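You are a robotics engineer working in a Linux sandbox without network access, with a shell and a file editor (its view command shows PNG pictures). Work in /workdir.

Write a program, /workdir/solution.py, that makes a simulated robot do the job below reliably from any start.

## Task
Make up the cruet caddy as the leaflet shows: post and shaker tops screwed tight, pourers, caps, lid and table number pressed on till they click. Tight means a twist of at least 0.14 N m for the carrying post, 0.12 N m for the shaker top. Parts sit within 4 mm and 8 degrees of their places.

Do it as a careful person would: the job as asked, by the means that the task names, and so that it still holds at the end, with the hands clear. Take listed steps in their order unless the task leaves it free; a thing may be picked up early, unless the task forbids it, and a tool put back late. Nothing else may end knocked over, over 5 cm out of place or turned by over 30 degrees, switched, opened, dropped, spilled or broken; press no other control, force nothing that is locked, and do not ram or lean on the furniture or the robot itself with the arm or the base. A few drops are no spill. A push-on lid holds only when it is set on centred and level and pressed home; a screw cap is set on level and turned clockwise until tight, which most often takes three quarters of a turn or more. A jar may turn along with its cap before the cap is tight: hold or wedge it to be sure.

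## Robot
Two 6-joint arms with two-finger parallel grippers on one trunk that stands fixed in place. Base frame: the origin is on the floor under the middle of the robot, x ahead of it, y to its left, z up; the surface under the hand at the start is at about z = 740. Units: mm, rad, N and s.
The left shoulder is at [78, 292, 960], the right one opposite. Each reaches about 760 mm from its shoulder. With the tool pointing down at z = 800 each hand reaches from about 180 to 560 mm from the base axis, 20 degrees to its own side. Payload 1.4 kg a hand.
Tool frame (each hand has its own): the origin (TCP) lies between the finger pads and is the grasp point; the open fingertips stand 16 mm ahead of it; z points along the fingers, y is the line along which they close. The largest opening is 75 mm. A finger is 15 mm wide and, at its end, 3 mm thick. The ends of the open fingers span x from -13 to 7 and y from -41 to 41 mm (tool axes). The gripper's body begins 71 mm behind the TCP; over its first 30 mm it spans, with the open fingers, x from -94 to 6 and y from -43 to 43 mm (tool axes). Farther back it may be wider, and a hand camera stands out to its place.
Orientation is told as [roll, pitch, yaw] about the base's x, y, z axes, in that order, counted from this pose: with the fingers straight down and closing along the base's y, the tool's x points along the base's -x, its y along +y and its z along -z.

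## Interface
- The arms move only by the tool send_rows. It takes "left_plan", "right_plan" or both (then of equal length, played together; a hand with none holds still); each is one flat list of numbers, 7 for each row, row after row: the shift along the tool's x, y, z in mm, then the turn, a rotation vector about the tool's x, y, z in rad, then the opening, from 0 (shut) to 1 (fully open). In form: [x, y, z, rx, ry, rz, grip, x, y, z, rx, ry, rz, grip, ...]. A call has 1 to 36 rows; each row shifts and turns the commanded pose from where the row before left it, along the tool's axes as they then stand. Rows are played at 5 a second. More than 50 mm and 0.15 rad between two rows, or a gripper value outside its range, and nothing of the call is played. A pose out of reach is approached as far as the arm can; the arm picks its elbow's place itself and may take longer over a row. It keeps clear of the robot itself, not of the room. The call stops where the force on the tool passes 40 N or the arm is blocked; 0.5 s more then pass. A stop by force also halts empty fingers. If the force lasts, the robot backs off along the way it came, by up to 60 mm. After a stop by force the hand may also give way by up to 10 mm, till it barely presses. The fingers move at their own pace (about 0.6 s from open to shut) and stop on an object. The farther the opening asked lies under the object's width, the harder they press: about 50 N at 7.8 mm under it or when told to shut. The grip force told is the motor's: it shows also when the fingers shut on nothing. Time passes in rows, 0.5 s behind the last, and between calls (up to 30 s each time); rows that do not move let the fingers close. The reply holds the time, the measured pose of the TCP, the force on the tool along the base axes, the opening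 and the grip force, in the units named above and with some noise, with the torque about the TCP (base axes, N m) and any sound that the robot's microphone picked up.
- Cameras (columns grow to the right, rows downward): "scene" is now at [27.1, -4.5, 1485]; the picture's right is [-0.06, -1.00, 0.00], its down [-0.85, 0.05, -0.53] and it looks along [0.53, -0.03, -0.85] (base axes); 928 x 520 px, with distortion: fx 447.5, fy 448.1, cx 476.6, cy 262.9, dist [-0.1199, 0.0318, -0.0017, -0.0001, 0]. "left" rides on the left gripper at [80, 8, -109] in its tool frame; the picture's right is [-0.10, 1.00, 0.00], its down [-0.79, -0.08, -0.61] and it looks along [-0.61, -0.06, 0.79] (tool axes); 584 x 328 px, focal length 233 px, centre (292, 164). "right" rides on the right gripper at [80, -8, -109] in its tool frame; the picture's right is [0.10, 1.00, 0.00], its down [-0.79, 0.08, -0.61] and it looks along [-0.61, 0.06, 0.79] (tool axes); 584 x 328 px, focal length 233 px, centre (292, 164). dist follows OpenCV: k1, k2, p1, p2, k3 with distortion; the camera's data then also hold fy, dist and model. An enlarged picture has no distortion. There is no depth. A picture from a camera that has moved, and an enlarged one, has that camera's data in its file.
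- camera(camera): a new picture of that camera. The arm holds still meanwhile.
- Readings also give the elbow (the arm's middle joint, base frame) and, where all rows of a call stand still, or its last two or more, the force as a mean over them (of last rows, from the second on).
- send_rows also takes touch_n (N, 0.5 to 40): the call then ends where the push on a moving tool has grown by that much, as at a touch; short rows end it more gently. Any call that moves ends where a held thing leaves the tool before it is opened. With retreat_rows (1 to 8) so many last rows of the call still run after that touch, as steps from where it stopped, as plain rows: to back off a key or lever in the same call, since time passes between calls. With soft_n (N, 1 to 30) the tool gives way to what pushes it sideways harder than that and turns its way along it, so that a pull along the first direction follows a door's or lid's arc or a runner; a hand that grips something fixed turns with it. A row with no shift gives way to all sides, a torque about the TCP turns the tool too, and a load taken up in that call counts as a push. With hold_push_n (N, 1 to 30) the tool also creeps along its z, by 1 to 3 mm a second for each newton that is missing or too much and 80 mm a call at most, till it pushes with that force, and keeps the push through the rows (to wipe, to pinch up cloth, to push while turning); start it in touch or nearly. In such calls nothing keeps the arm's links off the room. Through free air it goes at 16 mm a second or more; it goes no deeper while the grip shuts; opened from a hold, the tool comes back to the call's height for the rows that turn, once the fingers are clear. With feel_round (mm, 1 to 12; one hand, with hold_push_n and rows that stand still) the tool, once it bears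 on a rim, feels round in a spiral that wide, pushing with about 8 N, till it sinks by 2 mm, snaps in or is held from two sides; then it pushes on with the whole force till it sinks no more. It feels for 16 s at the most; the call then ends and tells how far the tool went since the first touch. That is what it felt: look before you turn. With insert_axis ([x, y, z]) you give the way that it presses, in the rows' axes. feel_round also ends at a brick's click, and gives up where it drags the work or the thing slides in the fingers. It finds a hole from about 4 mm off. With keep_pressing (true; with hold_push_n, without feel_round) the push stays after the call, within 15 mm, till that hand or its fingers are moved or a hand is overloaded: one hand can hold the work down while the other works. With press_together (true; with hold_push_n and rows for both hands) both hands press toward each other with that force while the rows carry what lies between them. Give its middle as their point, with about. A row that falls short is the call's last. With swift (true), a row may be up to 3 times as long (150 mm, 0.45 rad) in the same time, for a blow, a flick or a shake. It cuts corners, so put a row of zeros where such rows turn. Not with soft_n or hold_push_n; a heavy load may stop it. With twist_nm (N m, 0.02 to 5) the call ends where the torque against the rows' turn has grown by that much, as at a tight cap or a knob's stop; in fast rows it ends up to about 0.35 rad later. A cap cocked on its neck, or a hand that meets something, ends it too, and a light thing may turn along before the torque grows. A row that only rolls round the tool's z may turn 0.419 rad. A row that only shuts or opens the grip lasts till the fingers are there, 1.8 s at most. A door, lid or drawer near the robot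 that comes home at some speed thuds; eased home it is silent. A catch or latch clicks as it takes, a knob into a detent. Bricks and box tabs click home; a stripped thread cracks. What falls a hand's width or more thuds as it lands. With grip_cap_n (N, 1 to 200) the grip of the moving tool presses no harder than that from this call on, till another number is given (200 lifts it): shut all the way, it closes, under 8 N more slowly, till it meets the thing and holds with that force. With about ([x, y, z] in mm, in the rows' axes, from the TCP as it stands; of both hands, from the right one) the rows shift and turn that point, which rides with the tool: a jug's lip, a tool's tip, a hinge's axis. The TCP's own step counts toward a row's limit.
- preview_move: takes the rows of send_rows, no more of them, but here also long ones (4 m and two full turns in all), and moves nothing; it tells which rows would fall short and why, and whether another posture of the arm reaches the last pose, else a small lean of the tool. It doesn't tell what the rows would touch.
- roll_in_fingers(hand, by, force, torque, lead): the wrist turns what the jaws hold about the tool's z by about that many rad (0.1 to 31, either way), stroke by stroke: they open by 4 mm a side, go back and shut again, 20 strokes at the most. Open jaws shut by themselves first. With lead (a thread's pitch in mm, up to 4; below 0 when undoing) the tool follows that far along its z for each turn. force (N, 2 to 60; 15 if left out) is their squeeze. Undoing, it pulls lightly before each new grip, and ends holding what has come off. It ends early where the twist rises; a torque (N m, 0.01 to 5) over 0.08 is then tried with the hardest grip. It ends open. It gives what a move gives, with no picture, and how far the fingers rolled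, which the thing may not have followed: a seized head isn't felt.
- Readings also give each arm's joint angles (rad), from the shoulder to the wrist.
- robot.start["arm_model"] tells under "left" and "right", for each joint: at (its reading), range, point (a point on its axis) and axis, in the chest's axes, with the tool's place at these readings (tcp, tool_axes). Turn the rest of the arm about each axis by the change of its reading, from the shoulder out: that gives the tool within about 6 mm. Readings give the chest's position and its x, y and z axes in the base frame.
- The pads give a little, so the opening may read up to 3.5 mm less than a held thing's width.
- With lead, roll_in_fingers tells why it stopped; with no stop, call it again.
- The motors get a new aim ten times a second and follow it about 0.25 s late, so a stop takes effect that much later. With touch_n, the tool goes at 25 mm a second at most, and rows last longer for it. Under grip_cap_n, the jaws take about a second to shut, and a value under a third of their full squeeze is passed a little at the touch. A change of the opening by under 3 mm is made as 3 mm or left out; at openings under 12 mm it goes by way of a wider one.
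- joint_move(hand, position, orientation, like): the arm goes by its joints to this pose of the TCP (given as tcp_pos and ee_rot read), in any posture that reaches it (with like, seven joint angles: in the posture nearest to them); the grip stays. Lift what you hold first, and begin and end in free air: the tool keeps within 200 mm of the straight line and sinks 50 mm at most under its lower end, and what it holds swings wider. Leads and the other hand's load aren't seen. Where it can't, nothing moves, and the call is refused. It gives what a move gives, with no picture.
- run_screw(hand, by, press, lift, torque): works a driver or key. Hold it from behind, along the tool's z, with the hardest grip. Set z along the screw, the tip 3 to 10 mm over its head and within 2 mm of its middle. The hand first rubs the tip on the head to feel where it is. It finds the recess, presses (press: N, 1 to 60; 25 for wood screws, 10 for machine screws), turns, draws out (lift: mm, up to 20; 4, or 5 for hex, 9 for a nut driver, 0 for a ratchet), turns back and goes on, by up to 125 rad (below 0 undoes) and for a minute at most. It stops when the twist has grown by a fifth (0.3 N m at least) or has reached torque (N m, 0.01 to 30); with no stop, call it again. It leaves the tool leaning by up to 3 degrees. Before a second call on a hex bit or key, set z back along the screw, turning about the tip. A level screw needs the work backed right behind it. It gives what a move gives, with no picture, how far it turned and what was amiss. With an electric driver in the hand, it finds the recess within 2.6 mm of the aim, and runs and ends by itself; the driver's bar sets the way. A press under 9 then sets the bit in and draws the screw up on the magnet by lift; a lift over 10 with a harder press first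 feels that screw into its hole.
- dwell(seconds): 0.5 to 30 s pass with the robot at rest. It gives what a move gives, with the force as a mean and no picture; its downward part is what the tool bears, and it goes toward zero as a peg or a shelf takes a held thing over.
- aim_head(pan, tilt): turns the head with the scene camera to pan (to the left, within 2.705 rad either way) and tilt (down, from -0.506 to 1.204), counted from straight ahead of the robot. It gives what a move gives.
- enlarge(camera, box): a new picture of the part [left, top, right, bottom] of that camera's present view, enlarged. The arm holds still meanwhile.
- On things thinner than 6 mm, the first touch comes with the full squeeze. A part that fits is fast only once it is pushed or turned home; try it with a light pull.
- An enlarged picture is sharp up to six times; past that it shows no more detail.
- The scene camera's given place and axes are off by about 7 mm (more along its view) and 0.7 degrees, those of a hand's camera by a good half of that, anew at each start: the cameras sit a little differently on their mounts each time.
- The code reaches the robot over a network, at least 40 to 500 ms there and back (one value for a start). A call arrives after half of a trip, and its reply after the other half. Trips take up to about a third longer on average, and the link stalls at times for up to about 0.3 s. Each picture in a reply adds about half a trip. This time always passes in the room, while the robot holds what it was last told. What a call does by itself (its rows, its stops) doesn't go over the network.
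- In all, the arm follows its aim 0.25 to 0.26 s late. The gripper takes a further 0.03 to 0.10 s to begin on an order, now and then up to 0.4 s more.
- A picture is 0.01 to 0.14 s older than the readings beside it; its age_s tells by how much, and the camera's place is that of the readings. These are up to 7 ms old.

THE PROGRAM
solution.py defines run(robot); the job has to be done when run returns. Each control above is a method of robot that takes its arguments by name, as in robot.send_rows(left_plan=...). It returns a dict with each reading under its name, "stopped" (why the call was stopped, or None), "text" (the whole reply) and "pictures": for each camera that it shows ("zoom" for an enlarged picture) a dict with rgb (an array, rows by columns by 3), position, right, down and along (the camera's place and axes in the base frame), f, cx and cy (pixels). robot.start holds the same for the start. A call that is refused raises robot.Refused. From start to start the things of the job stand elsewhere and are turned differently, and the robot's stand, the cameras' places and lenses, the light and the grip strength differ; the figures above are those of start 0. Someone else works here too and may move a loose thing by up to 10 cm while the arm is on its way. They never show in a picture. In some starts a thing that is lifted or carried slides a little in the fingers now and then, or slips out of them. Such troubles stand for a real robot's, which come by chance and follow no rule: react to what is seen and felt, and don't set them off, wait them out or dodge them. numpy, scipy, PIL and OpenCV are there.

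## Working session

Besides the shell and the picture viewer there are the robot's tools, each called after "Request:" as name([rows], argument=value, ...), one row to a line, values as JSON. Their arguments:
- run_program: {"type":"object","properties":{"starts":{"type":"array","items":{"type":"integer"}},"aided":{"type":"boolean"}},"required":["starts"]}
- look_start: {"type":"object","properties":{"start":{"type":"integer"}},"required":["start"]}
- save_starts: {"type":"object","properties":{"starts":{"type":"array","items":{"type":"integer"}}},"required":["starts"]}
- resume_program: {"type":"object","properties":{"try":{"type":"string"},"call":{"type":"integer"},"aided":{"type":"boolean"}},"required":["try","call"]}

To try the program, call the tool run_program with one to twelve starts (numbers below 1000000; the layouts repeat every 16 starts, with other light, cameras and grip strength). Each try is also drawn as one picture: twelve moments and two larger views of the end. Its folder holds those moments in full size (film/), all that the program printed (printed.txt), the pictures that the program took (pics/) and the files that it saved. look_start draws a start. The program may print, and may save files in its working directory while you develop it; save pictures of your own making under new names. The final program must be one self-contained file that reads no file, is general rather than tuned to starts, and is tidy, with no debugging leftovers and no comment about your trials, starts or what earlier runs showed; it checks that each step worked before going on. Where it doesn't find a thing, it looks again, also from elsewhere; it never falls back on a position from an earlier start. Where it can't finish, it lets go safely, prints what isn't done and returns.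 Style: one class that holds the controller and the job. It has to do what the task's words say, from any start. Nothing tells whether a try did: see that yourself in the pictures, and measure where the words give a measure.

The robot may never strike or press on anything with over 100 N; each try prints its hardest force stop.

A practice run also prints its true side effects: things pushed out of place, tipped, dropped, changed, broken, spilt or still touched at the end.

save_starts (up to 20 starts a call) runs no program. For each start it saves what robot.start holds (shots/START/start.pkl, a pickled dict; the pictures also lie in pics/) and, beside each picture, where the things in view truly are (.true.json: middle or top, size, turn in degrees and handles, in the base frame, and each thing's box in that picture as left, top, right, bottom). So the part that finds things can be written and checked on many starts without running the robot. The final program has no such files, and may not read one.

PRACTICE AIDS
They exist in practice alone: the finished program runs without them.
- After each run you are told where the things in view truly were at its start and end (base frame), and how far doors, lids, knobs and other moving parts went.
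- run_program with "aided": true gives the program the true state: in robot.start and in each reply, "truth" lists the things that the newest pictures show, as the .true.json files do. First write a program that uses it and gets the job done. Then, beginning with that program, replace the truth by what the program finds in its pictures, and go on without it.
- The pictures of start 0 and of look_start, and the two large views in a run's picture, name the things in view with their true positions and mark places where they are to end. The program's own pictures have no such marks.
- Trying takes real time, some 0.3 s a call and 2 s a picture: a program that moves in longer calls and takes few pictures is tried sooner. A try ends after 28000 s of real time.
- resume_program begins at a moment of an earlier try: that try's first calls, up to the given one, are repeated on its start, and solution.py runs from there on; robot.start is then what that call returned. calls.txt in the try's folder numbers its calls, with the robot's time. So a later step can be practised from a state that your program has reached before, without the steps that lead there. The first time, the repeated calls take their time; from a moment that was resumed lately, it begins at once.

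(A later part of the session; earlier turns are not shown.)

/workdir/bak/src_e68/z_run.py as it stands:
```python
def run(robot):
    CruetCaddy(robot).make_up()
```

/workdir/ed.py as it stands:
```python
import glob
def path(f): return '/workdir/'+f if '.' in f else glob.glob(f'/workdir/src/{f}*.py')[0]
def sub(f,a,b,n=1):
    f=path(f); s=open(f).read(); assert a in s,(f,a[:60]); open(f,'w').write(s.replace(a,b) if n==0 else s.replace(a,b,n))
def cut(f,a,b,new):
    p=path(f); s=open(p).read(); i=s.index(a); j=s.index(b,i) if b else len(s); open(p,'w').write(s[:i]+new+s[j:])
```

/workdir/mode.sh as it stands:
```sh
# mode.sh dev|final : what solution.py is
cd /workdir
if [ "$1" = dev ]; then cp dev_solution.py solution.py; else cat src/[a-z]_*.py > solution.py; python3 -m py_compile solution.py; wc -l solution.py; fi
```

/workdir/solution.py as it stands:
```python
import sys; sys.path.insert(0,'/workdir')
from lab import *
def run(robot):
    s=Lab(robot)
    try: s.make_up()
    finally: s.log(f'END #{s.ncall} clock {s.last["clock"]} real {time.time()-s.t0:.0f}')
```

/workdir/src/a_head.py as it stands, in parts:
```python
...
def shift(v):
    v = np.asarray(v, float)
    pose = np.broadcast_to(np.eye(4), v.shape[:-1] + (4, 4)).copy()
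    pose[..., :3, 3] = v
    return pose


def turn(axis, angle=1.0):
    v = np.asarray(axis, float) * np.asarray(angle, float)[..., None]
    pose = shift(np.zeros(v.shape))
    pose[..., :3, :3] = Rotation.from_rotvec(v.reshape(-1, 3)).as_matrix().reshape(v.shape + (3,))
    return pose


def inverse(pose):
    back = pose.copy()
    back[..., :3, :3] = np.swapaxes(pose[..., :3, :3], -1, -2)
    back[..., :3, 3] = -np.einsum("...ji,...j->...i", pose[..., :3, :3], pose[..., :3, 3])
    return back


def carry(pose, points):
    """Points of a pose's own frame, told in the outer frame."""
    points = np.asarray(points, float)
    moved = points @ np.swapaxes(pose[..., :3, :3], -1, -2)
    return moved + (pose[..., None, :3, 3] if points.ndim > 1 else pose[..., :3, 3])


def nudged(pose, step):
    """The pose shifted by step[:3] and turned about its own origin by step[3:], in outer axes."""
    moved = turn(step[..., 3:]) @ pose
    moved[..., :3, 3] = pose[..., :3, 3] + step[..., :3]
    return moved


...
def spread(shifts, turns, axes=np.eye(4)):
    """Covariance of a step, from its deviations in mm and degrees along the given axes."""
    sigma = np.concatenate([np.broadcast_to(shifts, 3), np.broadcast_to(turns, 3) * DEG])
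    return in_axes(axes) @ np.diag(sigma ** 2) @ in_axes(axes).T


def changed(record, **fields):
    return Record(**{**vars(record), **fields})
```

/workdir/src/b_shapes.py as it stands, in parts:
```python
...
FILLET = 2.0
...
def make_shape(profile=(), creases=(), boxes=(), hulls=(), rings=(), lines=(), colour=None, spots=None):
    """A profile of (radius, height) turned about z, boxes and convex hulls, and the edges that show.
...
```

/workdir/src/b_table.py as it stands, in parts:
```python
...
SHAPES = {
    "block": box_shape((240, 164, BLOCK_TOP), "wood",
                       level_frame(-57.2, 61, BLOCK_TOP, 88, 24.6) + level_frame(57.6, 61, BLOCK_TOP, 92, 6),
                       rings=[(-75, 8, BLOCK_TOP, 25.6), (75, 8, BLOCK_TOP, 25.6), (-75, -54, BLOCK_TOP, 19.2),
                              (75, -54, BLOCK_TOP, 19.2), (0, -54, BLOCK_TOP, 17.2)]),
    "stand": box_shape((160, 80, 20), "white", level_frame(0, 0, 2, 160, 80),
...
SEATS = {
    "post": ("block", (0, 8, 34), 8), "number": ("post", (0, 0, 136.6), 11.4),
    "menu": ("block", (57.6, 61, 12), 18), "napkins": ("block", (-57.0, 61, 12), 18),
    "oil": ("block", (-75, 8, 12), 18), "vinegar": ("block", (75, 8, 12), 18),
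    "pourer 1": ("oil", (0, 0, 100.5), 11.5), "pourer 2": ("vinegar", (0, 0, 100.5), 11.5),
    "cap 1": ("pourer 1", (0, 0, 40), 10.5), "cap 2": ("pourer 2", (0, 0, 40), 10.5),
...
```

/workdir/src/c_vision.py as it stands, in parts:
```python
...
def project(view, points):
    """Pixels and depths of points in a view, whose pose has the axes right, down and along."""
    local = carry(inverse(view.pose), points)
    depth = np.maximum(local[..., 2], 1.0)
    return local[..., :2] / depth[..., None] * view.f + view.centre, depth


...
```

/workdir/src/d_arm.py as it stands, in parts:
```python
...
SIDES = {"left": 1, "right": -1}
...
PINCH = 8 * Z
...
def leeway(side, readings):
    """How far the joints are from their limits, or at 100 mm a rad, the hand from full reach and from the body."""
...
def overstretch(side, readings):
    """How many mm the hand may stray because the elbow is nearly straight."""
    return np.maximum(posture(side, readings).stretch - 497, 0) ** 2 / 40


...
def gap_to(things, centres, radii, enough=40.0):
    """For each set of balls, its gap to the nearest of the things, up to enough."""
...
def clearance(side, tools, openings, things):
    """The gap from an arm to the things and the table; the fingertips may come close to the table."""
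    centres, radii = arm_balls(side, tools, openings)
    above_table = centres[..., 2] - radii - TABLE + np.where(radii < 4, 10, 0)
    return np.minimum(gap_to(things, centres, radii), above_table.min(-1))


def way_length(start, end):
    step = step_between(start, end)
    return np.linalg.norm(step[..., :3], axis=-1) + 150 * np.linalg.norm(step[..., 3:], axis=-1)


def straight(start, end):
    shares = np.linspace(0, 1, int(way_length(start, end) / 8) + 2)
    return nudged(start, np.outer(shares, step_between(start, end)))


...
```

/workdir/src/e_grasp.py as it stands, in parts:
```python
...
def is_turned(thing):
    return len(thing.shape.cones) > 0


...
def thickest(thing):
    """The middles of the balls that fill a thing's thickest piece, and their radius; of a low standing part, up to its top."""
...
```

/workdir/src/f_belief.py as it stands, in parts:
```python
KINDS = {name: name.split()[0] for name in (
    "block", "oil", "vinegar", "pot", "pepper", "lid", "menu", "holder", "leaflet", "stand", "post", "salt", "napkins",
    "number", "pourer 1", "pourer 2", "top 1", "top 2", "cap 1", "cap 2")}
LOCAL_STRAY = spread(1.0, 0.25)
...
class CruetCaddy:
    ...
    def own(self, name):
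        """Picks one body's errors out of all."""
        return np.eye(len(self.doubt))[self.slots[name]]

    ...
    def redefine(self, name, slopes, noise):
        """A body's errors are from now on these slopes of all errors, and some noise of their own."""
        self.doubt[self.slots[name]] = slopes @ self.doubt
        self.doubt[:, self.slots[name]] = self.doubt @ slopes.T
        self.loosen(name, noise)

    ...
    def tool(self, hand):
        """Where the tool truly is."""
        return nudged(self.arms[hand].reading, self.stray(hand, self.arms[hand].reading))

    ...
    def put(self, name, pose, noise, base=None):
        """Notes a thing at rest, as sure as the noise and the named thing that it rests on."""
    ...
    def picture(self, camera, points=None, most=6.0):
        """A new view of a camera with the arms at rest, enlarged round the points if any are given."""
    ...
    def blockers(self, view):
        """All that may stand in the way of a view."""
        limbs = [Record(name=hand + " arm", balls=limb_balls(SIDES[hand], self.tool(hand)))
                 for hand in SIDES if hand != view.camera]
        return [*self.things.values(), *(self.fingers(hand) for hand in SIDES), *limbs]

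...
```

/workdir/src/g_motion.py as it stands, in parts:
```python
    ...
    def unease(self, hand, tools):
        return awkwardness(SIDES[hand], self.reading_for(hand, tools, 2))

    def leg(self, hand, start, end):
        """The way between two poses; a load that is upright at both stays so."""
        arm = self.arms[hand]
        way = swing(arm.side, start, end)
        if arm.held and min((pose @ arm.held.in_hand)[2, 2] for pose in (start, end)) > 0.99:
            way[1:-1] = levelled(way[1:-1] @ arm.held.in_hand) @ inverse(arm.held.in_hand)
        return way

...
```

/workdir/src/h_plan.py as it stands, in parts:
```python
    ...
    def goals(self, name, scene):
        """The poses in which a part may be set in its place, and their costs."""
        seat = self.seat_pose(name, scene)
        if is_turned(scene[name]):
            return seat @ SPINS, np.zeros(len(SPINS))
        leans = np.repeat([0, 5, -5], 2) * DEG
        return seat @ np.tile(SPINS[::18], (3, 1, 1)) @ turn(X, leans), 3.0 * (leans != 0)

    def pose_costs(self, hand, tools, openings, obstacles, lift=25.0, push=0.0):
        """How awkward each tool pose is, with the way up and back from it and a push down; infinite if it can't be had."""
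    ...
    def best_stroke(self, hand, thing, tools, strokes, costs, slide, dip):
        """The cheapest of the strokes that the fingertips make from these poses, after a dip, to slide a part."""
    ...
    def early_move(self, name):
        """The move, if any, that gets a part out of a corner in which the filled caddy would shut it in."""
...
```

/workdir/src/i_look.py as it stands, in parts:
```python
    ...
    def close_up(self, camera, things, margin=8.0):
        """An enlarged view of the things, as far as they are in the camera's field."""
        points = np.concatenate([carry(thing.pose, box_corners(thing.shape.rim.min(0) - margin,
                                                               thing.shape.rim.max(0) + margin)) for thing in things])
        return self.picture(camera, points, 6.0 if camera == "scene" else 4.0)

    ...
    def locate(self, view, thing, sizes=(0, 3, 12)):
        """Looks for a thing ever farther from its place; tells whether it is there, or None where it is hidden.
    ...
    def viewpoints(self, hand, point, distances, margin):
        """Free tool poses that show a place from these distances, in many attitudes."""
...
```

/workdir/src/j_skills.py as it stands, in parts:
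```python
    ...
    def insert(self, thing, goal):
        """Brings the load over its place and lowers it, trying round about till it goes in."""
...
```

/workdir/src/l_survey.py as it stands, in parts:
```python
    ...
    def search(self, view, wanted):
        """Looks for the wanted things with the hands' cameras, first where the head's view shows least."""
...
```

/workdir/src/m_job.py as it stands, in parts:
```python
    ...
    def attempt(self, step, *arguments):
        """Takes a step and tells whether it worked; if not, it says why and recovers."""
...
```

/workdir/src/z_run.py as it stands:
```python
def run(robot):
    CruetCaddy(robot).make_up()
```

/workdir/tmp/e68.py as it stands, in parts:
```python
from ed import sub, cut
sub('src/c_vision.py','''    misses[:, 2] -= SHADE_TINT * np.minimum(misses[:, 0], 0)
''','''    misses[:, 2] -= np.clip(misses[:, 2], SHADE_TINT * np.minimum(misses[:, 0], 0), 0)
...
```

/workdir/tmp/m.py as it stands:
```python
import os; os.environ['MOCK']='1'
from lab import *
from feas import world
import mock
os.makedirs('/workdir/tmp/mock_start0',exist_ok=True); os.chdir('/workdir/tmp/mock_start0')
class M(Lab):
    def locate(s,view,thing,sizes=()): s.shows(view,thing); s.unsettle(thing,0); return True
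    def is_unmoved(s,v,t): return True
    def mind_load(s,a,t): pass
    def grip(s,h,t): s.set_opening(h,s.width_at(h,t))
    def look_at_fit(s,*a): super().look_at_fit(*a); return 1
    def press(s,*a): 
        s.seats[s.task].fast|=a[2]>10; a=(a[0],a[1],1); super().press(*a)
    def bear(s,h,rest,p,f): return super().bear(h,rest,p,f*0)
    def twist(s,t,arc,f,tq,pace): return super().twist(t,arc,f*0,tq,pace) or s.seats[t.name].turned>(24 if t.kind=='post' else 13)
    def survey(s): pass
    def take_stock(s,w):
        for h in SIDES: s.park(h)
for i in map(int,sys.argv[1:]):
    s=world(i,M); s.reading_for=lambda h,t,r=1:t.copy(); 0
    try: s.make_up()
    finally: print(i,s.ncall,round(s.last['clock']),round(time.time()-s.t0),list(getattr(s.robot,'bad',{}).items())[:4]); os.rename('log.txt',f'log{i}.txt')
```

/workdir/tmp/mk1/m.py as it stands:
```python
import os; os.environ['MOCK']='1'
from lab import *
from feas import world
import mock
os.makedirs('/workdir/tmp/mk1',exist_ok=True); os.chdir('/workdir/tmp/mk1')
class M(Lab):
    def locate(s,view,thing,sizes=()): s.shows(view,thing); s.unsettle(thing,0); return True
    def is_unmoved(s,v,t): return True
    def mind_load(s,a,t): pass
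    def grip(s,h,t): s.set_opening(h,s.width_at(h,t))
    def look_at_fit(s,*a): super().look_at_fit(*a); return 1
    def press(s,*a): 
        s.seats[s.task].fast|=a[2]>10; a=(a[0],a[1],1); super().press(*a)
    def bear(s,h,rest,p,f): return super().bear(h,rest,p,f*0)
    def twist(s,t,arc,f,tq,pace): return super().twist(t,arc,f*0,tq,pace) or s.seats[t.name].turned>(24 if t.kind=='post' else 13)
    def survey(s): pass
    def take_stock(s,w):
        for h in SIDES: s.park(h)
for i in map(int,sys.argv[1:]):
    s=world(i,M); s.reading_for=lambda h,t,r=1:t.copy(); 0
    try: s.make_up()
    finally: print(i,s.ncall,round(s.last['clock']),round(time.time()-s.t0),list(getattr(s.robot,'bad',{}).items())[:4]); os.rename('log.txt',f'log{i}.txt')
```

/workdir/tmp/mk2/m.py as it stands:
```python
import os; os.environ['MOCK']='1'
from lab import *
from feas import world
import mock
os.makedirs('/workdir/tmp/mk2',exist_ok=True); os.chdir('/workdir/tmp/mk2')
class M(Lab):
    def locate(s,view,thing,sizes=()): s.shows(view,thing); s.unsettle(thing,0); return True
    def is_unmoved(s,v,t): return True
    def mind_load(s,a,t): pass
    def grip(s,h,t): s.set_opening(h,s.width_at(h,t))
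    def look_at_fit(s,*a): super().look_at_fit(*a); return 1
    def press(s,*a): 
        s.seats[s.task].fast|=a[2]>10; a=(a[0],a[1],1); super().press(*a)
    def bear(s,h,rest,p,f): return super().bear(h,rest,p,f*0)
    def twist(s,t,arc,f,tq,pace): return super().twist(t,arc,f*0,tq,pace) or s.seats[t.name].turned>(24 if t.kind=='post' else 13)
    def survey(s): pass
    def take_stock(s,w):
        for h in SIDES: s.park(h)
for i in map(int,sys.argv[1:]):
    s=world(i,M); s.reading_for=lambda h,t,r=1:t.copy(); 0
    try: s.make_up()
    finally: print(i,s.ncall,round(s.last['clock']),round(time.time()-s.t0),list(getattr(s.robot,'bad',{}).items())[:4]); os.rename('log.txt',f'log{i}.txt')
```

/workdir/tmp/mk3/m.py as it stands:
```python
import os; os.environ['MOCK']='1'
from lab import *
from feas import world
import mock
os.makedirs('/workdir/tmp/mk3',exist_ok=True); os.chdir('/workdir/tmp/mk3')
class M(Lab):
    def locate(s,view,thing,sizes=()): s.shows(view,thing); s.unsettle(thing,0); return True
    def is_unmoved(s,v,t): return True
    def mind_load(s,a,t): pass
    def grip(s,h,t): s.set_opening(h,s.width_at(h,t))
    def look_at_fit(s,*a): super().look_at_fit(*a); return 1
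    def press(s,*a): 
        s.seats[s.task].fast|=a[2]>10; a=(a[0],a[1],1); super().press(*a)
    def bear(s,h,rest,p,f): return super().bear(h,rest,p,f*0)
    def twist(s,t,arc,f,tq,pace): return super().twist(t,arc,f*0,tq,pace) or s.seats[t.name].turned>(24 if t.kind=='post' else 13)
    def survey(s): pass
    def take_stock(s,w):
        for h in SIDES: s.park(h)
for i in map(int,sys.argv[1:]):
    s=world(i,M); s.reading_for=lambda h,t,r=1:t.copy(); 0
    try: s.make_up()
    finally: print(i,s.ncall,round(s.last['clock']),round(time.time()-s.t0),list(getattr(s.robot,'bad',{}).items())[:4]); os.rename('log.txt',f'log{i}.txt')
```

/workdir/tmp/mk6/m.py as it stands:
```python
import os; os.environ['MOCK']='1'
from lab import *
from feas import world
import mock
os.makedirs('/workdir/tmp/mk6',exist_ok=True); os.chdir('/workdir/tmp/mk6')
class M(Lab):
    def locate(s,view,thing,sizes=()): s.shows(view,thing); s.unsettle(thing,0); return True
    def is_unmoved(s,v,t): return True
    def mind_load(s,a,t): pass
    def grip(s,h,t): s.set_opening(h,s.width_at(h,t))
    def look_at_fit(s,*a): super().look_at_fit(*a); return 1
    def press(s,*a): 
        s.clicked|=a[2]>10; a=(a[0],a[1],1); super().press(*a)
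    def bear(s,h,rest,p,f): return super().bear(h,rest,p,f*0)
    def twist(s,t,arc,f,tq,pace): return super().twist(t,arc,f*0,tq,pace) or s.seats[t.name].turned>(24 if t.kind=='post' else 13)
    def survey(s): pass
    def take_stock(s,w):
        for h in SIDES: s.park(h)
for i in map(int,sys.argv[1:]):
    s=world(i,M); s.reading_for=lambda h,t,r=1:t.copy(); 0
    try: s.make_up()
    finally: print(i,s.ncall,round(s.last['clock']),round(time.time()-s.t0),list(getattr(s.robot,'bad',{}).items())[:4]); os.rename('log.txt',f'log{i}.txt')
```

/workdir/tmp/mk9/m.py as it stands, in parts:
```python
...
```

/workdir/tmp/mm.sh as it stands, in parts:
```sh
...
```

```bash
cd /workdir && cp bak/src_e68/*.py src/ && awk 'length>120{print FILENAME":"FNR": "$0; getline; print "      + "$0}' src/[a-z]_*.py | sed 's#src/##'; cat tmp/mm.out
```

```text
b_shapes.py:41:         lines=[np.array(line, float) for line in lines], fillets=[], colour=colour, spots=spots, rim=rim, skin=solids + drums,
      +         middle=middle, radius=np.linalg.norm(rim - middle, axis=1).max(), height=rim[:, 2].max())
b_shapes.py:58:     core = make_shape(hulls=[[fillet[end] + FILLET * face for fillet in fillets for end in (0, 1) for face in fillet[2:]]])
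      +     return changed(shape, lines=shape.lines[12:], fillets=fillets, hulls=core.hulls)
b_table.py:36:     "cap": turned_shape([(0, 0), (3.3, 0), (6.55, 0), (7.15, 0.6), (7.15, 16), (4.9, 18), (0, 18)], (1, 3, 4, 5), "black",
      +                         (4, 3, 15), (10.9,)),
b_table.py:57:     "cap": ((10, 7, 0), (5, 7, 2), (14, 7, 2)), "menu": ((108, 14, 0), (90, 14, 0.5)), "napkins": ((70, 14, 0), (58, 14, 0.5)),
      + }
b_table.py:59: # The ways to rest on the table, as quarter turns from upright, and those in which a part is set down, if not just standing.
      + STANDING, LYING, INVERTED = range(3)
c_vision.py:6:     pose[:3, :3] = Rotation.from_matrix(np.transpose([picture[axis] for axis in ("right", "down", "along")])).as_matrix()
      +     return pose
c_vision.py:23:     return np.clip(flat * (1 + view.bulge[0] * squares + view.bulge[1] * squares ** 2) * view.f + view.centre, 0, view.size)
      + 
c_vision.py:233:         small = view.rgb if factor == 1 else cv2.resize(view.rgb, None, fx=1 / factor, fy=1 / factor, interpolation=cv2.INTER_AREA)
      +         xx, xy, yy = products = np.zeros((3, *small.shape[:2]), np.float32)
c_vision.py:278:     factor = int(np.clip(min(max(sizes[0] / 3, view.f / project(view, points[0])[1] / 1.5), pixels.std(0).max() / 9), 1, 4))
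      +     small = shrunk(view, factor)
c_vision.py:349:     return (bare.mean(), view.table[0] + np.quantile(misses[bare, 0], 0.25)) if bare.any() else (float(not len(bare)), np.inf)
      + 
d_arm.py:97:     return 0.4 / np.clip(leeway(side, readings) + 0.03, 0.03, 0.4) - 1 + 0.5 * sway ** 2 + 3 * overstretch(side, readings)
      + 
e_grasp.py:93:     sways, tilts, rolls = np.array(list(product((-24, -12, 0, 12, 24), (0, 20, 35, 45, 52, 58, 63, 68), range(-108, 109, 27)))).T * DEG
      +     tools = turn(Z, heading(spot - arm_base(side)) + sways) @ leaning_tool(tilts) @ turn(Z, rolls) @ shift(-13 * Z)
e_grasp.py:100:     """The middles of the balls that fill a thing's thickest piece, and their radius; of a low standing part, up to its top."""
      +     balls = shape_balls(thing.shape)
e_grasp.py:129:         skews, middles = np.array([0, 12, -12, 22, -22, 32, -32, 42, -42]) * DEG, shift(carry(grasps, PINCH) * Z)[:, None]
      +         picks = middles @ turn(thing.pose[2, :3], skews) @ inverse(middles) @ grasps[:, None]
f_belief.py:23:         self.seats = {name: Record(base=base, place=np.array(place, float), entry=entry, turned=0.0, fast=False, done=False)
      +                       for name, (base, place, entry) in SEATS.items()}
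f_belief.py:39:                                      width=robot.start[hand + "_width"], given_mount=inverse(reading) @ self.cameras[hand].given)
      +             self.unlearn(hand)
f_belief.py:151:             self.redefine(hand + " local", kept * self.own(hand + " local"), (1 - kept ** 2 + strain ** 2) * LOCAL_STRAY)
      +         if arm.held:
g_motion.py:33:             self.put(thing.name, thing.rest, spread([3, 3, 0.3], [0.2, 0.2, 4])).lead = 0.0 if is_turned(thing) else np.inf
      +             raise Setback(f"the {thing.name} slipped out of the fingers")
g_motion.py:179:                     way = ways[i, j] = (straight(nodes[i], nodes[j]) if upward else self.leg(hand, nodes[i], nodes[j]))[1:]
      +                     needs = gaps[i // last] if upward else (gaps + 0.25 * way_length(way[:, None], ends)).min(1)
g_motion.py:191:         ends = nudged(start, self.random.uniform(-1, 1, (200, 6)) * [50, 50, 35, 0.15, 0.15, 0.15] + np.r_[15 * Z, 0 * Z])
      +         worths = self.room(hand, ends) + 60 * np.minimum(leeway(SIDES[hand], self.reading_for(hand, ends, 2)), 0.3)
h_plan.py:31:         """How awkward each tool pose is, with the way up and back from it and a push down; infinite if it can't be had."""
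      +         flat, openings = tools.reshape(-1, 4, 4), np.broadcast_to(openings, tools.shape[:-2]).ravel()
h_plan.py:42:                     gap = clearance(SIDES[hand], shift(up * Z) @ flat[live] @ shift(-back * Z), openings[live], obstacles)
      +                     gaps[live] = np.minimum(gaps[live], gap)
h_plan.py:92:                         best = Record(cost=totals[row, goal], hand=hand, pick=picks[first + row], goal=goals[goal], to="place")
      +             if best.cost < np.inf:
h_plan.py:101:         room = gap_to([other for other in scene.values() if other.name != thing.name], spots[:, None] + 10 * Z, 0.0, 110.0)
      +         chosen = []
h_plan.py:166:         gaps = gap_to(others, carry(thing.pose, balls[:, :3]) + np.linspace(0, 1, 12)[:, None, None] * slide, balls[:, 3])
      +         return gaps.min() > min(gaps[0] - 1.5, 3)
h_plan.py:170:         """The handiest poses with the fingertips at the spots that meet a part squarely along a way, their runs and costs."""
      +         tools, costs = (np.concatenate(parts) for parts in zip(*[shoving_tools(SIDES[hand], spot) for spot in spots]))
h_plan.py:204:         """Strokes over the top of a far, low part, from its near side too if it stands; it follows, less so if it rolls."""
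      +         centres, radius = thickest(thing)
h_plan.py:215:                 yield self.best_stroke(hand, thing, shift(np.outer(5 - runs, Z)) @ tools, np.tile(2 * slide, (len(runs), 1)),
      +                                        costs + after + abs(sway), 1.3 * slide, 5.0)
h_plan.py:266:         totals = np.array([self.pose_costs(hand, tools, openings[:, None], obstacles, 12.0, push).max(0) for hand in SIDES])
      +         if totals.min() == np.inf:
h_plan.py:288:                         best = Record(worth=worth, hand=hand, grasp=grasps[index], opening=opening, start=start, end=end,
      +                                       way_in=way_in)
h_plan.py:297:             return {name: min(self.best_move(name, self.foresee(set(before) - {name}, self.things)).cost, 100) for name in names}
      + 
i_look.py:45:                 worth = 0.35 + (found.support - 0.35) * min(1.1 * found.seen / count, 1) - 0.004 * found.surprise - 0.05 * rank
      +                 best = changed(found, worth=worth, size=size) if worth > best.worth else best
i_look.py:65:         same, other = (fit(view, changed(thing, pose=pose, spread=loose), self.blockers(view), pose, 8) for pose in poses)
      +         thing.lead += (same.support - other.support) * np.sqrt(same.seen)
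j_skills.py:11:         costs = way_length(hovers, target) / 100 - 2 * seen + 4 * np.maximum(1 - gaps / 22, 0) + 0.6 * self.unease(hand, hovers)
      +         for i in np.argsort(costs):
j_skills.py:93:         """Moves a thing over the table with the shut fingertips: from behind it, or after a dip, pressing on its top."""
      +         hand, force = move.hand, -5.0 * Z * bool(move.dip)
j_skills.py:170:             view = self.close_up(camera, [thing] if base.name == "block" else [thing, base], 15 if base.name == "block" else 8)
      +             seen.append(self.locate(view, base, (0, 3)))
j_skills.py:186:             shares = [len(contour(view, part, blockers, 1.0)[0]) / (len(contour(view, part, (), 1.0)[0]) + 20) for part in (thing, base)]
      +             return np.prod(shares) * np.linalg.norm(np.cross(unit(sight), ray)) / (np.linalg.norm(sight) + 200)
j_skills.py:189:         tools = np.concatenate([self.viewpoints(hand, foot, distances, 45)[:30] for distances in ((100, 250), (250, 420))])
      +         try:
j_skills.py:202:             return (shift(height * Z) @ rim @ shift(end * (half - inset) * X) @ turn(Y, end * lean) @ shift(-end * half * X)
      +                     @ inverse(thing.in_hand))
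j_skills.py:207:         costs = self.pose_costs(hand, np.array([tool(*choice, 4, -8) for choice in choices]), thing.gripped, obstacles, 12.0)
      +         end, lean = choices[(np.minimum(costs, 99) - 40 * np.array(choices)[:, 1]).argmin()]
j_skills.py:304:             seen += [self.locate(self.close_up(camera, [thing], 15), thing, (0, 4, 12)) for camera in (self.hand, "scene")]
      +             if True in seen[-2:] and self.sits(thing):
l_survey.py:18:         kind, blockers, best = KINDS[name], self.blockers(view), Record(worth=0.5 if name.startswith("pourer") else 0.58)
      +         size = 3 + SHAPES[kind].radius / 20
m_job.py:123:                 if name not in self.things or not self.early_move(name) or self.attempt(self.bring, name, self.early_move):
      +                     break
```

```bash
cd /workdir && sed -n 36,41p src/f_belief.py; sed -n 40,47p src/i_look.py; sed -n 36,43p src/h_plan.py; sed -n 98,104p src/h_plan.py;  sed -n 163,167p src/h_plan.py; sed -n 210,217p src/h_plan.py; sed -n 263,268p src/h_plan.py;sed -n 294,300p src/h_plan.py; sed -n 91,96p src/e_grasp.py; sed -n 93,97p src/d_arm.py; sed -n 147,152p src/f_belief.py
```

```text
        for hand, side in SIDES.items():
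            reading = read_tool(robot.start, hand)
            self.arms[hand] = Record(side=side, reading=reading, aim=reading, held=None, opening=FULLY_OPEN,
                                     width=robot.start[hand + "_width"], given_mount=inverse(reading) @ self.cameras[hand].given)
            self.unlearn(hand)

        for rank, size in enumerate(sizes if enough else sizes[:bool(thing.hand) and count >= 10]):
            self.unsettle(thing, size, view.camera)
            found = self.sight(view, thing)
            self.doubt = doubt.copy()
            if found and found.surprise < 30 and found.support > (0.57 if enough else 0.75):
                worth = 0.35 + (found.support - 0.35) * min(1.1 * found.seen / count, 1) - 0.004 * found.surprise - 0.05 * rank
                best = changed(found, worth=worth, size=size) if worth > best.worth else best
            if best.worth > 0.68:
            readings = self.reading_for(hand, shift(up * Z) @ flat[live], 1)
            costs[live] = np.where(leeway(SIDES[hand], readings) < 0.01, np.inf,
                                   np.maximum(costs[live], awkwardness(SIDES[hand], readings)))
        for up, back in {(0.0, 0.0), (lift, 0.0), (lift, 1.6 * lift)}:
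            for live in np.array_split(np.flatnonzero((costs < np.inf) & (gaps > 1.5)), len(flat) // 1000 + 1):
                if len(live):
                    gap = clearance(SIDES[hand], shift(up * Z) @ flat[live] @ shift(-back * Z), openings[live], obstacles)
                    gaps[live] = np.minimum(gaps[live], gap)
        """Roomy places on the table, between the things at its two ends; the handiest first."""
        low, high = np.clip(self.span, -460, 460)
        spots = np.array([(x, y, TABLE) for x in range(250, 600, 15) for y in np.arange(low, high, 15)], float)
        room = gap_to([other for other in scene.values() if other.name != thing.name], spots[:, None] + 10 * Z, 0.0, 110.0)
        chosen = []
        for i in np.argsort(-room + 0.15 * np.abs(spots[:, 1]) + 0.1 * np.abs(spots[:, 0] - 350)):
            if room[i] > np.ptp(thing.shape.rim[:, 0]) / 2 + 22 and len(chosen) < 18 and all(

    def is_free_to_slide(self, thing, slide):
        balls, others = shape_balls(thing.shape), [other for other in self.things.values() if other is not thing]
        gaps = gap_to(others, carry(thing.pose, balls[:, :3]) + np.linspace(0, 1, 12)[:, None, None] * slide, balls[:, 3])
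        return gaps.min() > min(gaps[0] - 1.5, 3)
            way = carry(turn(Z, sway), unit(inward))
            slide = max(beyond, 8) * way
            if top < TABLE + 52 and 590 < np.linalg.norm(inward) < 790 and self.is_free_to_slide(thing, 2 * slide):
                tools, runs, costs = self.stroke_starts(hand, thing, [np.r_[(middle - beyond * way)[:2], top + 8]], -Z)
                after = min(self.pick_cost(changed(thing, pose=shift(slide) @ thing.pose), self.things), 50 - beyond)
                yield self.best_stroke(hand, thing, shift(np.outer(5 - runs, Z)) @ tools, np.tile(2 * slide, (len(runs), 1)),
                                       costs + after + abs(sway), 1.3 * slide, 5.0)

        """The hand, the index and the spin of the grasp of a standing thing that is handiest in all these poses."""
        obstacles = [other for other in self.things.values() if other.name != thing.name]
        tools = poses[:, None, None] @ SPINS @ grasps[:, None]
        totals = np.array([self.pose_costs(hand, tools, openings[:, None], obstacles, 12.0, push).max(0) for hand in SIDES])
        if totals.min() == np.inf:
            raise Setback(f"no hand gets at the {thing.name}")
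    def arrange(self, names):
        """Gives twin parts the handier of their places, and puts first what gains most by coming first."""
        def costs(before):
            return {name: min(self.best_move(name, self.foresee(set(before) - {name}, self.things)).cost, 100) for name in names}

        def swap():
            self.seats[names[0]], self.seats[names[1]] = self.seats[names[1]], self.seats[names[0]]
def shoving_tools(side, spot):
    """Tool poses in many attitudes, with the shut fingertips' lowest point at a spot, and their costs."""
    sways, tilts, rolls = np.array(list(product((-24, -12, 0, 12, 24), (0, 20, 35, 45, 52, 58, 63, 68), range(-108, 109, 27)))).T * DEG
    tools = turn(Z, heading(spot - arm_base(side)) + sways) @ leaning_tool(tilts) @ turn(Z, rolls) @ shift(-13 * Z)
    lowest = (hand_balls(tools, 0.0)[..., 2] - HAND_BALLS[:, 3])[:, HAND_BALLS[:, 2] > 0].min(1)
    return shift(spot - np.outer(lowest, Z)) @ tools, (tilts / 0.7) ** 2

def awkwardness(side, readings):
    """How little a posture is liked: near a limit, with the wrist swung aside, or overstretched."""
    sway = posture(side, readings).angles[..., 4] - np.pi / 2
    return 0.4 / np.clip(leeway(side, readings) + 0.03, 0.03, 0.4) - 1 + 0.5 * sway ** 2 + 3 * overstretch(side, readings)
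        kept = np.exp(-max(way_length(arm.reading, reading) - 0.5, 0) / 300)
        strain = np.ptp(overstretch(arm.side, np.array([arm.reading, reading])))
        arm.reading, arm.local = reading, arm.local * kept
        if kept < 1:
            self.redefine(hand + " local", kept * self.own(hand + " local"), (1 - kept ** 2 + strain ** 2) * LOCAL_STRAY)
        if arm.held:
```

```bash
cd /workdir && cat > tmp/e69.py <<'E'
from ed import sub, cut
f='src/b_shapes.py'
sub(f,'''colour=colour, spots=spots, rim=rim, skin=solids + drums,
        middle=middle, radius''','''colour=colour, spots=spots, rim=rim,
        skin=solids + drums, middle=middle, radius''')
sub(f,'''    core = make_shape(hulls=[[fillet[end] + FILLET * face for fillet in fillets for end in (0, 1) for face in fillet[2:]]])
    return changed(shape, lines=shape.lines[12:], fillets=fillets, hulls=core.hulls)''','''    corners = [fillet[end] + FILLET * face for fillet in fillets for end in (0, 1) for face in fillet[2:]]
    return changed(shape, lines=shape.lines[12:], fillets=fillets, hulls=make_shape(hulls=[corners]).hulls)''')
f='src/b_table.py'
sub(f,'''(1, 3, 4, 5), "black",
                        (4, 3, 15), (10.9,)),''','''(1, 3, 4, 5),
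                        "black", (4, 3, 15), (10.9,)),''')
sub(f,'''(90, 14, 0.5)), "napkins": (''','''(90, 14, 0.5)),
    "napkins": (''')
sub(f,'''as quarter turns from upright, and those in which a part is set down, if not just standing.''','''as quarter turns from upright, and those in which some parts may be set down.''')
f='src/c_vision.py'
sub(f,'''    pose[:3, :3] = Rotation.from_matrix(np.transpose([picture[axis] for axis in ("right", "down", "along")])).as_matrix()
''','''    axes = np.transpose([picture[axis] for axis in ("right", "down", "along")])
    pose[:3, :3] = Rotation.from_matrix(axes).as_matrix()
''')
sub(f,'''    return np.clip(flat * (1 + view.bulge[0] * squares + view.bulge[1] * squares ** 2) * view.f + view.centre, 0, view.size)''',
'''    bulged = flat * (1 + view.bulge[0] * squares + view.bulge[1] * squares ** 2)
    return np.clip(bulged * view.f + view.centre, 0, view.size)''')
sub(f,'''        small = view.rgb if factor == 1 else cv2.resize(view.rgb, None, fx=1 / factor, fy=1 / factor, interpolation=cv2.INTER_AREA)
''','''        small = view.rgb
        if factor > 1:
            small = cv2.resize(small, None, fx=1 / factor, fy=1 / factor, interpolation=cv2.INTER_AREA)
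''')
sub(f,'''    factor = int(np.clip(min(max(sizes[0] / 3, view.f / project(view, points[0])[1] / 1.5), pixels.std(0).max() / 9), 1, 4))
''','''    scale = view.f / project(view, points[0])[1]
    factor = int(np.clip(min(max(sizes[0] / 3, scale / 1.5), pixels.std(0).max() / 9), 1, 4))
''')
sub(f,'''    return (bare.mean(), view.table[0] + np.quantile(misses[bare, 0], 0.25)) if bare.any() else (float(not len(bare)), np.inf)
''','''    if not bare.any():
        return float(not len(bare)), np.inf
    return bare.mean(), view.table[0] + np.quantile(misses[bare, 0], 0.25)
''')
sub('src/d_arm.py','''    return 0.4 / np.clip(leeway(side, readings) + 0.03, 0.03, 0.4) - 1 + 0.5 * sway ** 2 + 3 * overstretch(side, readings)''',
'''    cramp = 0.4 / np.clip(leeway(side, readings) + 0.03, 0.03, 0.4) - 1
    return cramp + 0.5 * sway ** 2 + 3 * overstretch(side, readings)''')
f='src/e_grasp.py'
sub(f,'''    sways, tilts, rolls = np.array(list(product((-24, -12, 0, 12, 24), (0, 20, 35, 45, 52, 58, 63, 68), range(-108, 109, 27)))).T * DEG
''','''    attitudes = product((-24, -12, 0, 12, 24), (0, 20, 35, 45, 52, 58, 63, 68), range(-108, 109, 27))
    sways, tilts, rolls = np.array(list(attitudes)).T * DEG
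''')
sub(f,'''The middles of the balls that fill a thing's thickest piece, and their radius; of a low standing part, up to its top.''','''Middles and radius of the balls that fill a thing's thickest piece, or a low standing part up to its top.''')
sub(f,'''        skews, middles = np.array([0, 12, -12, 22, -22, 32, -32, 42, -42]) * DEG, shift(carry(grasps, PINCH) * Z)[:, None]
''','''        skews = np.array([0, 12, -12, 22, -22, 32, -32, 42, -42]) * DEG
        middles = shift(carry(grasps, PINCH) * Z)[:, None]
''')
f='src/f_belief.py'
sub(f,'''        self.seats = {name: Record(base=base, place=np.array(place, float), entry=entry, turned=0.0, fast=False, done=False)
                      for name, (base, place, entry) in SEATS.items()}''','''        self.seats = {name: Record(base=base, place=np.array(place, float), entry=entry, turned=0.0, fast=False,
                                   done=False) for name, (base, place, entry) in SEATS.items()}''')
sub(f,'''width=robot.start[hand + "_width"], given_mount''','''width=robot.start[hand + "_width"],
                                     given_mount''')
sub(f,'''            self.redefine(hand + " local", kept * self.own(hand + " local"), (1 - kept ** 2 + strain ** 2) * LOCAL_STRAY)
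''','''            noise = (1 - kept ** 2 + strain ** 2) * LOCAL_STRAY
            self.redefine(hand + " local", kept * self.own(hand + " local"), noise)
''')
f='src/g_motion.py'
sub(f,'''            self.put(thing.name, thing.rest, spread([3, 3, 0.3], [0.2, 0.2, 4])).lead = 0.0 if is_turned(thing) else np.inf
''','''            dropped = self.put(thing.name, thing.rest, spread([3, 3, 0.3], [0.2, 0.2, 4]))
            dropped.lead = 0.0 if is_turned(thing) else np.inf
''')
sub(f,'''                    way = ways[i, j] = (straight(nodes[i], nodes[j]) if upward else self.leg(hand, nodes[i], nodes[j]))[1:]
''','''                    way = straight(nodes[i], nodes[j]) if upward else self.leg(hand, nodes[i], nodes[j])
                    way = ways[i, j] = way[1:]
''')
sub(f,'''        ends = nudged(start, self.random.uniform(-1, 1, (200, 6)) * [50, 50, 35, 0.15, 0.15, 0.15] + np.r_[15 * Z, 0 * Z])
''','''        steps = self.random.uniform(-1, 1, (200, 6)) * [50, 50, 35, 0.15, 0.15, 0.15] + np.r_[15 * Z, 0 * Z]
        ends = nudged(start, steps)
''')
f='src/h_plan.py'
sub(f,'''with the way up and back from it and a push down; infinite if it can't be had.''','''with the way up and back from it and a push down; infinite if impossible.''')
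sub(f,'''                    gap = clearance(SIDES[hand], shift(up * Z) @ flat[live] @ shift(-back * Z), openings[live], obstacles)
                    gaps[live] = np.minimum(gaps[live], gap)''','''                    lifted = shift(up * Z) @ flat[live] @ shift(-back * Z)
                    gaps[live] = np.minimum(gaps[live], clearance(SIDES[hand], lifted, openings[live], obstacles))''')
sub(f,'''best = Record(cost=totals[row, goal], hand=hand, pick=picks[first + row], goal=goals[goal], to="place")''',
'''best = Record(cost=totals[row, goal], hand=hand, pick=picks[first + row],
                                      goal=goals[goal], to="place")''')
sub(f,'''        room = gap_to([other for other in scene.values() if other.name != thing.name], spots[:, None] + 10 * Z, 0.0, 110.0)
        chosen = []
''','''        others = [other for other in scene.values() if other.name != thing.name]
        room, chosen = gap_to(others, spots[:, None] + 10 * Z, 0.0, 110.0), []
''')
sub(f,'''        gaps = gap_to(others, carry(thing.pose, balls[:, :3]) + np.linspace(0, 1, 12)[:, None, None] * slide, balls[:, 3])
''','''        centres = carry(thing.pose, balls[:, :3]) + np.linspace(0, 1, 12)[:, None, None] * slide
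        gaps = gap_to(others, centres, balls[:, 3])
''')
sub(f,'''The handiest poses with the fingertips at the spots that meet a part squarely along a way, their runs and costs.''','''Handy poses, with the fingertips at the spots, that meet a part squarely along a way; runs and costs.''')
sub(f,'''Strokes over the top of a far, low part, from its near side too if it stands; it follows, less so if it rolls.''','''Strokes over a far, low part's top, from its near side too if it stands; it follows, less so if it rolls.''')
sub(f,'''                yield self.best_stroke(hand, thing, shift(np.outer(5 - runs, Z)) @ tools, np.tile(2 * slide, (len(runs), 1)),
                                       costs + after + abs(sway), 1.3 * slide, 5.0)''','''                tools, strokes = shift(np.outer(5 - runs, Z)) @ tools, np.tile(2 * slide, (len(runs), 1))
                yield self.best_stroke(hand, thing, tools, strokes, costs + after + abs(sway), 1.3 * slide, 5.0)''')
sub(f,'''obstacles, 12.0, push).max(0) for hand in SIDES])''','''obstacles, 12.0, push).max(0)
                           for hand in SIDES])''')
sub(f,'''opening=opening, start=start, end=end,
                                      way_in=way_in)''','''opening=opening, start=start,
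                                      end=end, way_in=way_in)''')
sub(f,'''self.things)).cost, 100) for name in names}''','''self.things)).cost, 100)
                    for name in names}''')
f='src/i_look.py'
sub(f,'''                worth = 0.35 + (found.support - 0.35) * min(1.1 * found.seen / count, 1) - 0.004 * found.surprise - 0.05 * rank
''','''                shown = min(1.1 * found.seen / count, 1)
                worth = 0.35 + (found.support - 0.35) * shown - 0.004 * found.surprise - 0.05 * rank
''')
sub(f,'''self.blockers(view), pose, 8) for pose in poses)''','''self.blockers(view), pose, 8)
                       for pose in poses)''')
f='src/j_skills.py'
sub(f,'''        costs = way_length(hovers, target) / 100 - 2 * seen + 4 * np.maximum(1 - gaps / 22, 0) + 0.6 * self.unease(hand, hovers)
''','''        costs = (way_length(hovers, target) / 100 - 2 * seen + 4 * np.maximum(1 - gaps / 22, 0)
                 + 0.6 * self.unease(hand, hovers))
''')
sub(f,'''from behind it, or after a dip, pressing on its top.''','''from behind it or, after a dip, by its top.''')
sub(f,'''            view = self.close_up(camera, [thing] if base.name == "block" else [thing, base], 15 if base.name == "block" else 8)
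''','''            shown, margin = ([thing], 15) if base.name == "block" else ([thing, base], 8)
            view = self.close_up(camera, shown, margin)
''')
sub(f,'''1.0)[0]) + 20) for part in (thing, base)]''','''1.0)[0]) + 20)
                      for part in (thing, base)]''')
sub(f,'''        tools = np.concatenate([self.viewpoints(hand, foot, distances, 45)[:30] for distances in ((100, 250), (250, 420))])''',
'''        tools = np.concatenate([self.viewpoints(hand, foot, ranges, 45)[:30] for ranges in ((100, 250), (250, 420))])''')
sub(f,'''@ turn(Y, end * lean) @ shift(-end * half * X)
                    @ inverse(thing.in_hand))''','''@ turn(Y, end * lean)
                    @ shift(-end * half * X) @ inverse(thing.in_hand))''')
sub(f,'''        costs = self.pose_costs(hand, np.array([tool(*choice, 4, -8) for choice in choices]), thing.gripped, obstacles, 12.0)
''','''        dips = np.array([tool(*choice, 4, -8) for choice in choices])
        costs = self.pose_costs(hand, dips, thing.gripped, obstacles, 12.0)
''')
sub(f,'''            seen += [self.locate(self.close_up(camera, [thing], 15), thing, (0, 4, 12)) for camera in (self.hand, "scene")]
''','''            for camera in self.hand, "scene":
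                seen.append(self.locate(self.close_up(camera, [thing], 15), thing, (0, 4, 12)))
''')
sub('src/l_survey.py','''        kind, blockers, best = KINDS[name], self.blockers(view), Record(worth=0.5 if name.startswith("pourer") else 0.58)
        size = 3 + SHAPES[kind].radius / 20
''','''        kind, blockers = KINDS[name], self.blockers(view)
        best, size = Record(worth=0.5 if kind == "pourer" else 0.58), 3 + SHAPES[kind].radius / 20
''')
sub('src/m_job.py','''                if name not in self.things or not self.early_move(name) or self.attempt(self.bring, name, self.early_move):
                    break
''','''                is_at_risk = name in self.things and self.early_move(name)
                if not is_at_risk or self.attempt(self.bring, name, self.early_move):
                    break
''')
E
python3 -c "import sys; sys.path.insert(0,'/workdir'); exec(open('tmp/e69.py').read())"; awk 'length>120{print FILENAME":"FNR": "$0}' src/[a-z]_*.py; cat tmp/mm.out; grep -n "shrunk(" src/*.py | cut -c1-120; grep -n "strokes\|steps\b\|dips\|shown\|centres" src/h_plan.py src/i_look.py | cut -c1-150
```

```text
src/c_vision.py:232:def shrunk(view, factor):
src/c_vision.py:284:    small = shrunk(view, factor)
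src/c_vision.py:388:    small = shrunk(view, factor)
src/h_plan.py:13:        steps = STEPS[:[name in step for step in STEPS].index(True) + 1]
src/h_plan.py:14:        return self.foresee([other for step in steps for other in step if other != name], scene)
src/h_plan.py:147:            centres, radii = arm_balls(SIDES[move.hand], (move.goal @ move.grasp)[None], 30)
src/h_plan.py:150:            if gaps_between(centres, radii, others, radii)[0] > 22 and gap_to(
src/h_plan.py:167:        centres = carry(thing.pose, balls[:, :3]) + np.linspace(0, 1, 12)[:, None, None] * slide
src/h_plan.py:168:        gaps = gap_to(others, centres, balls[:, 3])
src/h_plan.py:181:    def best_stroke(self, hand, thing, tools, strokes, costs, slide, dip):
src/h_plan.py:182:        """The cheapest of the strokes that the fingertips make from these poses, after a dip, to slide a part."""
src/h_plan.py:184:        along = shift(np.array([0.3, 0.7, 1])[:, None, None] * strokes - dip * Z) @ tools
src/h_plan.py:187:        return Record(cost=costs[i], hand=hand, pick=inverse(thing.pose) @ tools[i], stroke=strokes[i], slide=slide,
src/h_plan.py:192:        centres, radius = thickest(thing)
src/h_plan.py:196:            back = centres.mean(0) - np.max((centres.mean(0) - centres) @ way) * way
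src/h_plan.py:207:        centres, radius = thickest(thing)
src/h_plan.py:208:        middle, top = centres.mean(0), carry(thing.pose, thing.shape.rim)[:, 2].max()
src/h_plan.py:217:                tools, strokes = shift(np.outer(5 - runs, Z)) @ tools, np.tile(2 * slide, (len(runs), 1))
src/h_plan.py:218:                yield self.best_stroke(hand, thing, tools, strokes, costs + after + abs(sway), 1.3 * slide, 5.0)
src/h_plan.py:255:        centres, radii = carry(block.pose, np.concatenate([balls[:, :3], corners])), np.r_[balls[:, 3], np.zeros(8)]
src/h_plan.py:257:            gaps = gap_to(others, centres + np.outer(np.linspace(0, 1, 8), slide)[:, None], radii)
src/h_plan.py:286:                    steps = np.arange(max(first, after - 41), after)
src/h_plan.py:287:                    row, entry = costs[index, steps], entries[index, steps] + 0.02 * (after - steps)
src/h_plan.py:290:                        start, end, way_in = steps[[-1, 0, entry.argmin()]] * 5 * DEG
src/i_look.py:45:                shown = min(1.1 * found.seen / count, 1)
src/i_look.py:46:                worth = 0.35 + (found.support - 0.35) * shown - 0.004 * found.surprise - 0.05 * rank
```

```bash
cd /workdir && bash mode.sh final && python3 - <<'E'
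import ast,re,collections
s=open('solution.py').read(); t=ast.parse(s)
names=[n.name for n in ast.walk(t) if isinstance(n,(ast.FunctionDef,ast.ClassDef))]
for n in t.body:
    if isinstance(n,ast.Assign):
        names+=[x.id for tg in n.targets for x in ast.walk(tg) if isinstance(x,ast.Name)]
    if isinstance(n,(ast.Import,ast.ImportFrom)): names+=[a.asname or a.name for a in n.names]
for n in names:
    if len(re.findall(r'\b'+n+r'\b',s))<2: print('unused',n)
for f in ast.walk(t):
    if isinstance(f,ast.FunctionDef):
        st={x.id for x in ast.walk(f) if isinstance(x,ast.Name) and isinstance(x.ctx,ast.Store)}|{a.arg for a in f.args.args}
        ld={x.id for x in ast.walk(f) if isinstance(x,ast.Name) and isinstance(x.ctx,ast.Load)}
        u=st-ld-{'_','self'}
        if u: print(f.name,u)
print([l for l in s.split('\n') if re.search(r'\bstart \d|trial|debug|open\(',l)])
E
grep -n -B2 -A2 "^def run" solution.py; cat tmp/mm.out; pgrep -f "mk./m.py"
```

```text
2760 solution.py
unused run
unused __init__
pieced {'total'}
shrunk {'total'}
draws {'radius'}
[]
2757-                undone = [name for name, seat in self.seats.items() if not seat.done]
2758-        print("Not done: " + ", ".join(undone) if undone else "The caddy is made up.")
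2759:def run(robot):
2760-    CruetCaddy(robot).make_up()
1 1244 1276 100 []
right 200deg/10; right 160deg/48; right 150deg/40; 0
2 1282 1338 119 []
left 200deg/10; left 170deg/40; left 170deg/40; 0
```

```bash
cd /workdir && grep -n -B2 -A2 "^class " solution.py | head -30; printf '\n\ndef run(robot):\n    CruetCaddy(robot).make_up()\n' > src/z_run.py; sed -n 204,220p src/h_plan.py; python3 - <<'E'
import re
s=open('/workdir/solution.py').read()
print(len(re.findall(r'\n\n\n\n',s)), [m[:60] for m in re.findall(r'[^\n]\n\n?((?:def|class) .*)',s) ])
print([m[:60] for m in re.findall(r'\n\n\n(    \S.*)',s)], [m[:60] for m in re.findall(r'[^\n]\n(    # ---- .*)',s)])
E
```

```text
1118-
1119-
1120:class Setback(Exception):
1121-    """A step did not work; the text says how."""
1122-
1123-
1124:class CruetCaddy:
1125-    """The controller and the job.
1126-

    def draws(self, thing):
        """Strokes over a far, low part's top, from its near side too if it stands; it follows, less so if it rolls."""
        centres, radius = thickest(thing)
        middle, top = centres.mean(0), carry(thing.pose, thing.shape.rim)[:, 2].max()
        beyonds = (8, 13, 19, 26, 35) + (0, -7) * (way_of(thing.pose) != LYING)
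        for hand, sway, beyond in product(SIDES, (0, -0.4, 0.4), beyonds):
            inward = (arm_base(SIDES[hand]) - middle) * [1, 1, 0]
            way = carry(turn(Z, sway), unit(inward))
            slide = max(beyond, 8) * way
            if top < TABLE + 52 and 590 < np.linalg.norm(inward) < 790 and self.is_free_to_slide(thing, 2 * slide):
                tools, runs, costs = self.stroke_starts(hand, thing, [np.r_[(middle - beyond * way)[:2], top + 8]], -Z)
                after = min(self.pick_cost(changed(thing, pose=shift(slide) @ thing.pose), self.things), 50 - beyond)
                tools, strokes = shift(np.outer(5 - runs, Z)) @ tools, np.tile(2 * slide, (len(runs), 1))
                yield self.best_stroke(hand, thing, tools, strokes, costs + after + abs(sway), 1.3 * slide, 5.0)

    def best_shove(self, thing):
0 ['def camera_pose(picture):', 'def run(robot):']
[] ['    # ---- Planning. A scene maps names to things, as they s', '    # ---- Taking and setting down -------------------------']
```

```bash
cd /workdir && python3 - <<'E'
import sys; sys.path.insert(0,'/workdir')
from ed import sub
sub('src/h_plan.py','''        centres, radius = thickest(thing)
        middle, top = centres.mean(0), carry''','''        middle, top = thickest(thing)[0].mean(0), carry''')
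import glob
fs=sorted(glob.glob('src/[a-z]_*.py'))
T={f:open(f).read().strip('\n') for f in fs}
for f,g in zip(fs,fs[1:]+[None]):
    open(f,'w').write(T[f]+('\n' if g is None else '\n\n' if T[g].startswith('    ') else '\n\n\n'))
E
bash mode.sh final; grep -n -B3 -A2 "^# ------" solution.py | grep -v "^[0-9]*:# ---" | cut -c1-110 | head -70; tail -8 solution.py; sed -n 1120,1145p solution.py
```

```text
2763 solution.py
10-from scipy.spatial import ConvexHull
11-from scipy.spatial.transform import Rotation
12-
14-# Poses: 4 x 4 matrices, in mm and rad. Most functions also take stacks of them.
16-TABLE = 740.0
17-X, Y, Z = np.eye(3)
--
99-    return Record(**{**vars(record), **fields})
100-
101-
103-# The parts. Each has its origin in the middle of its underside and z up, as it stands at the end.
105-FILLET = 2.0
106-
--
254-         (3.2, 0), (-3.2, 0))
255-
256-
258-# Seeing: the outline of a known shape is laid over a picture and moved till it meets the edges.
260-def camera_pose(picture):
261-    pose = shift(picture["position"])
--
692-    return chosen
693-
694-
696-# The arms: joint angles, how the true hand strays from its readings, and what it would touch.
698-SIDES = {"left": 1, "right": -1}
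699-OTHER = {"left": "right", "right": "left"}
--
970-    return nudged(poses[index], steps[index] * ((moments - times[index]) / np.diff(times)[index])[:, None]
971-
972-
974-# Grasps: tool poses in a part's own frame, each with a cost that says how little it is liked.
976-SPINS = turn(Z, np.arange(36) * 10 * DEG)
977-NO_SPIN = np.eye(4)[None]
                self.recover()
                self.review()
                undone = [name for name, seat in self.seats.items() if not seat.done]
        print("Not done: " + ", ".join(undone) if undone else "The caddy is made up.")


def run(robot):
    CruetCaddy(robot).make_up()
class Setback(Exception):
    """A step did not work; the text says how."""


class CruetCaddy:
    """The controller and the job.

    One Kalman filter holds the errors of the scene camera, of both arms with their cameras, and of
    every thing's pose. Each outline that is found in a picture corrects all of them together.
    """

    def __init__(self, robot):
        self.robot, self.things, self.handled = robot, {}, set()
        self.hand, self.task, self.span, self.floor = "left", "post", (0.0, 0.0), TABLE
        self.target, self.shunned, self.swaying = None, [], False
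        self.seats = {name: Record(base=base, place=np.array(place, float), entry=entry, turned=0.0, fast=False,
                                   done=False) for name, (base, place, entry) in SEATS.items()}
        self.random = np.random.default_rng(0)
        sizes = {"scene": 6, **dict.fromkeys(KINDS, 6)}
        for hand in SIDES:
            sizes.update({hand: len(STRAY_SIZES), hand + " local": 6, hand + " mount": 6})
        ends = np.cumsum(list(sizes.values()))
        self.slots = {name: slice(end - size, end) for (name, size), end in zip(sizes.items(), ends)}
        self.doubt = np.zeros((ends[-1], ends[-1]))
        self.scene_error, self.corrected = np.zeros(6), np.zeros(ends[-1])
        self.loosen("scene", spread(6, 0.6))
```

```bash
cd /workdir && sed -n 966,971p solution.py | cut -c1-130; bash tmp/mm.sh 4 5; cp solution.py bak/final_2.py; rm -rf runs/06[0-4]*/pics; free -m | head -2
```

```text
    count = int(np.ceil(times[-1])) + 3 * int(times[-1] > 1.5)
    speeds = np.minimum(np.minimum(np.arange(1, count + 1), np.arange(count, 0, -1)), 2.5)
    moments = np.cumsum(speeds) / speeds.sum() * times[-1]
    index = np.clip(np.searchsorted(times, moments) - 1, 0, len(steps) - 1)
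    return nudged(poses[index], steps[index] * ((moments - times[index]) / np.diff(times)[index])[:, None])

4 1300 1319 92 []
left 155deg/20; left 145deg/48; left 165deg/48; 0
5 1312 1330 113 []
left 170deg/20; left 170deg/48; right 155deg/40; 0
               total        used        free      shared  buff/cache   available
Mem:            3984         394        3384          13         472        3590
```

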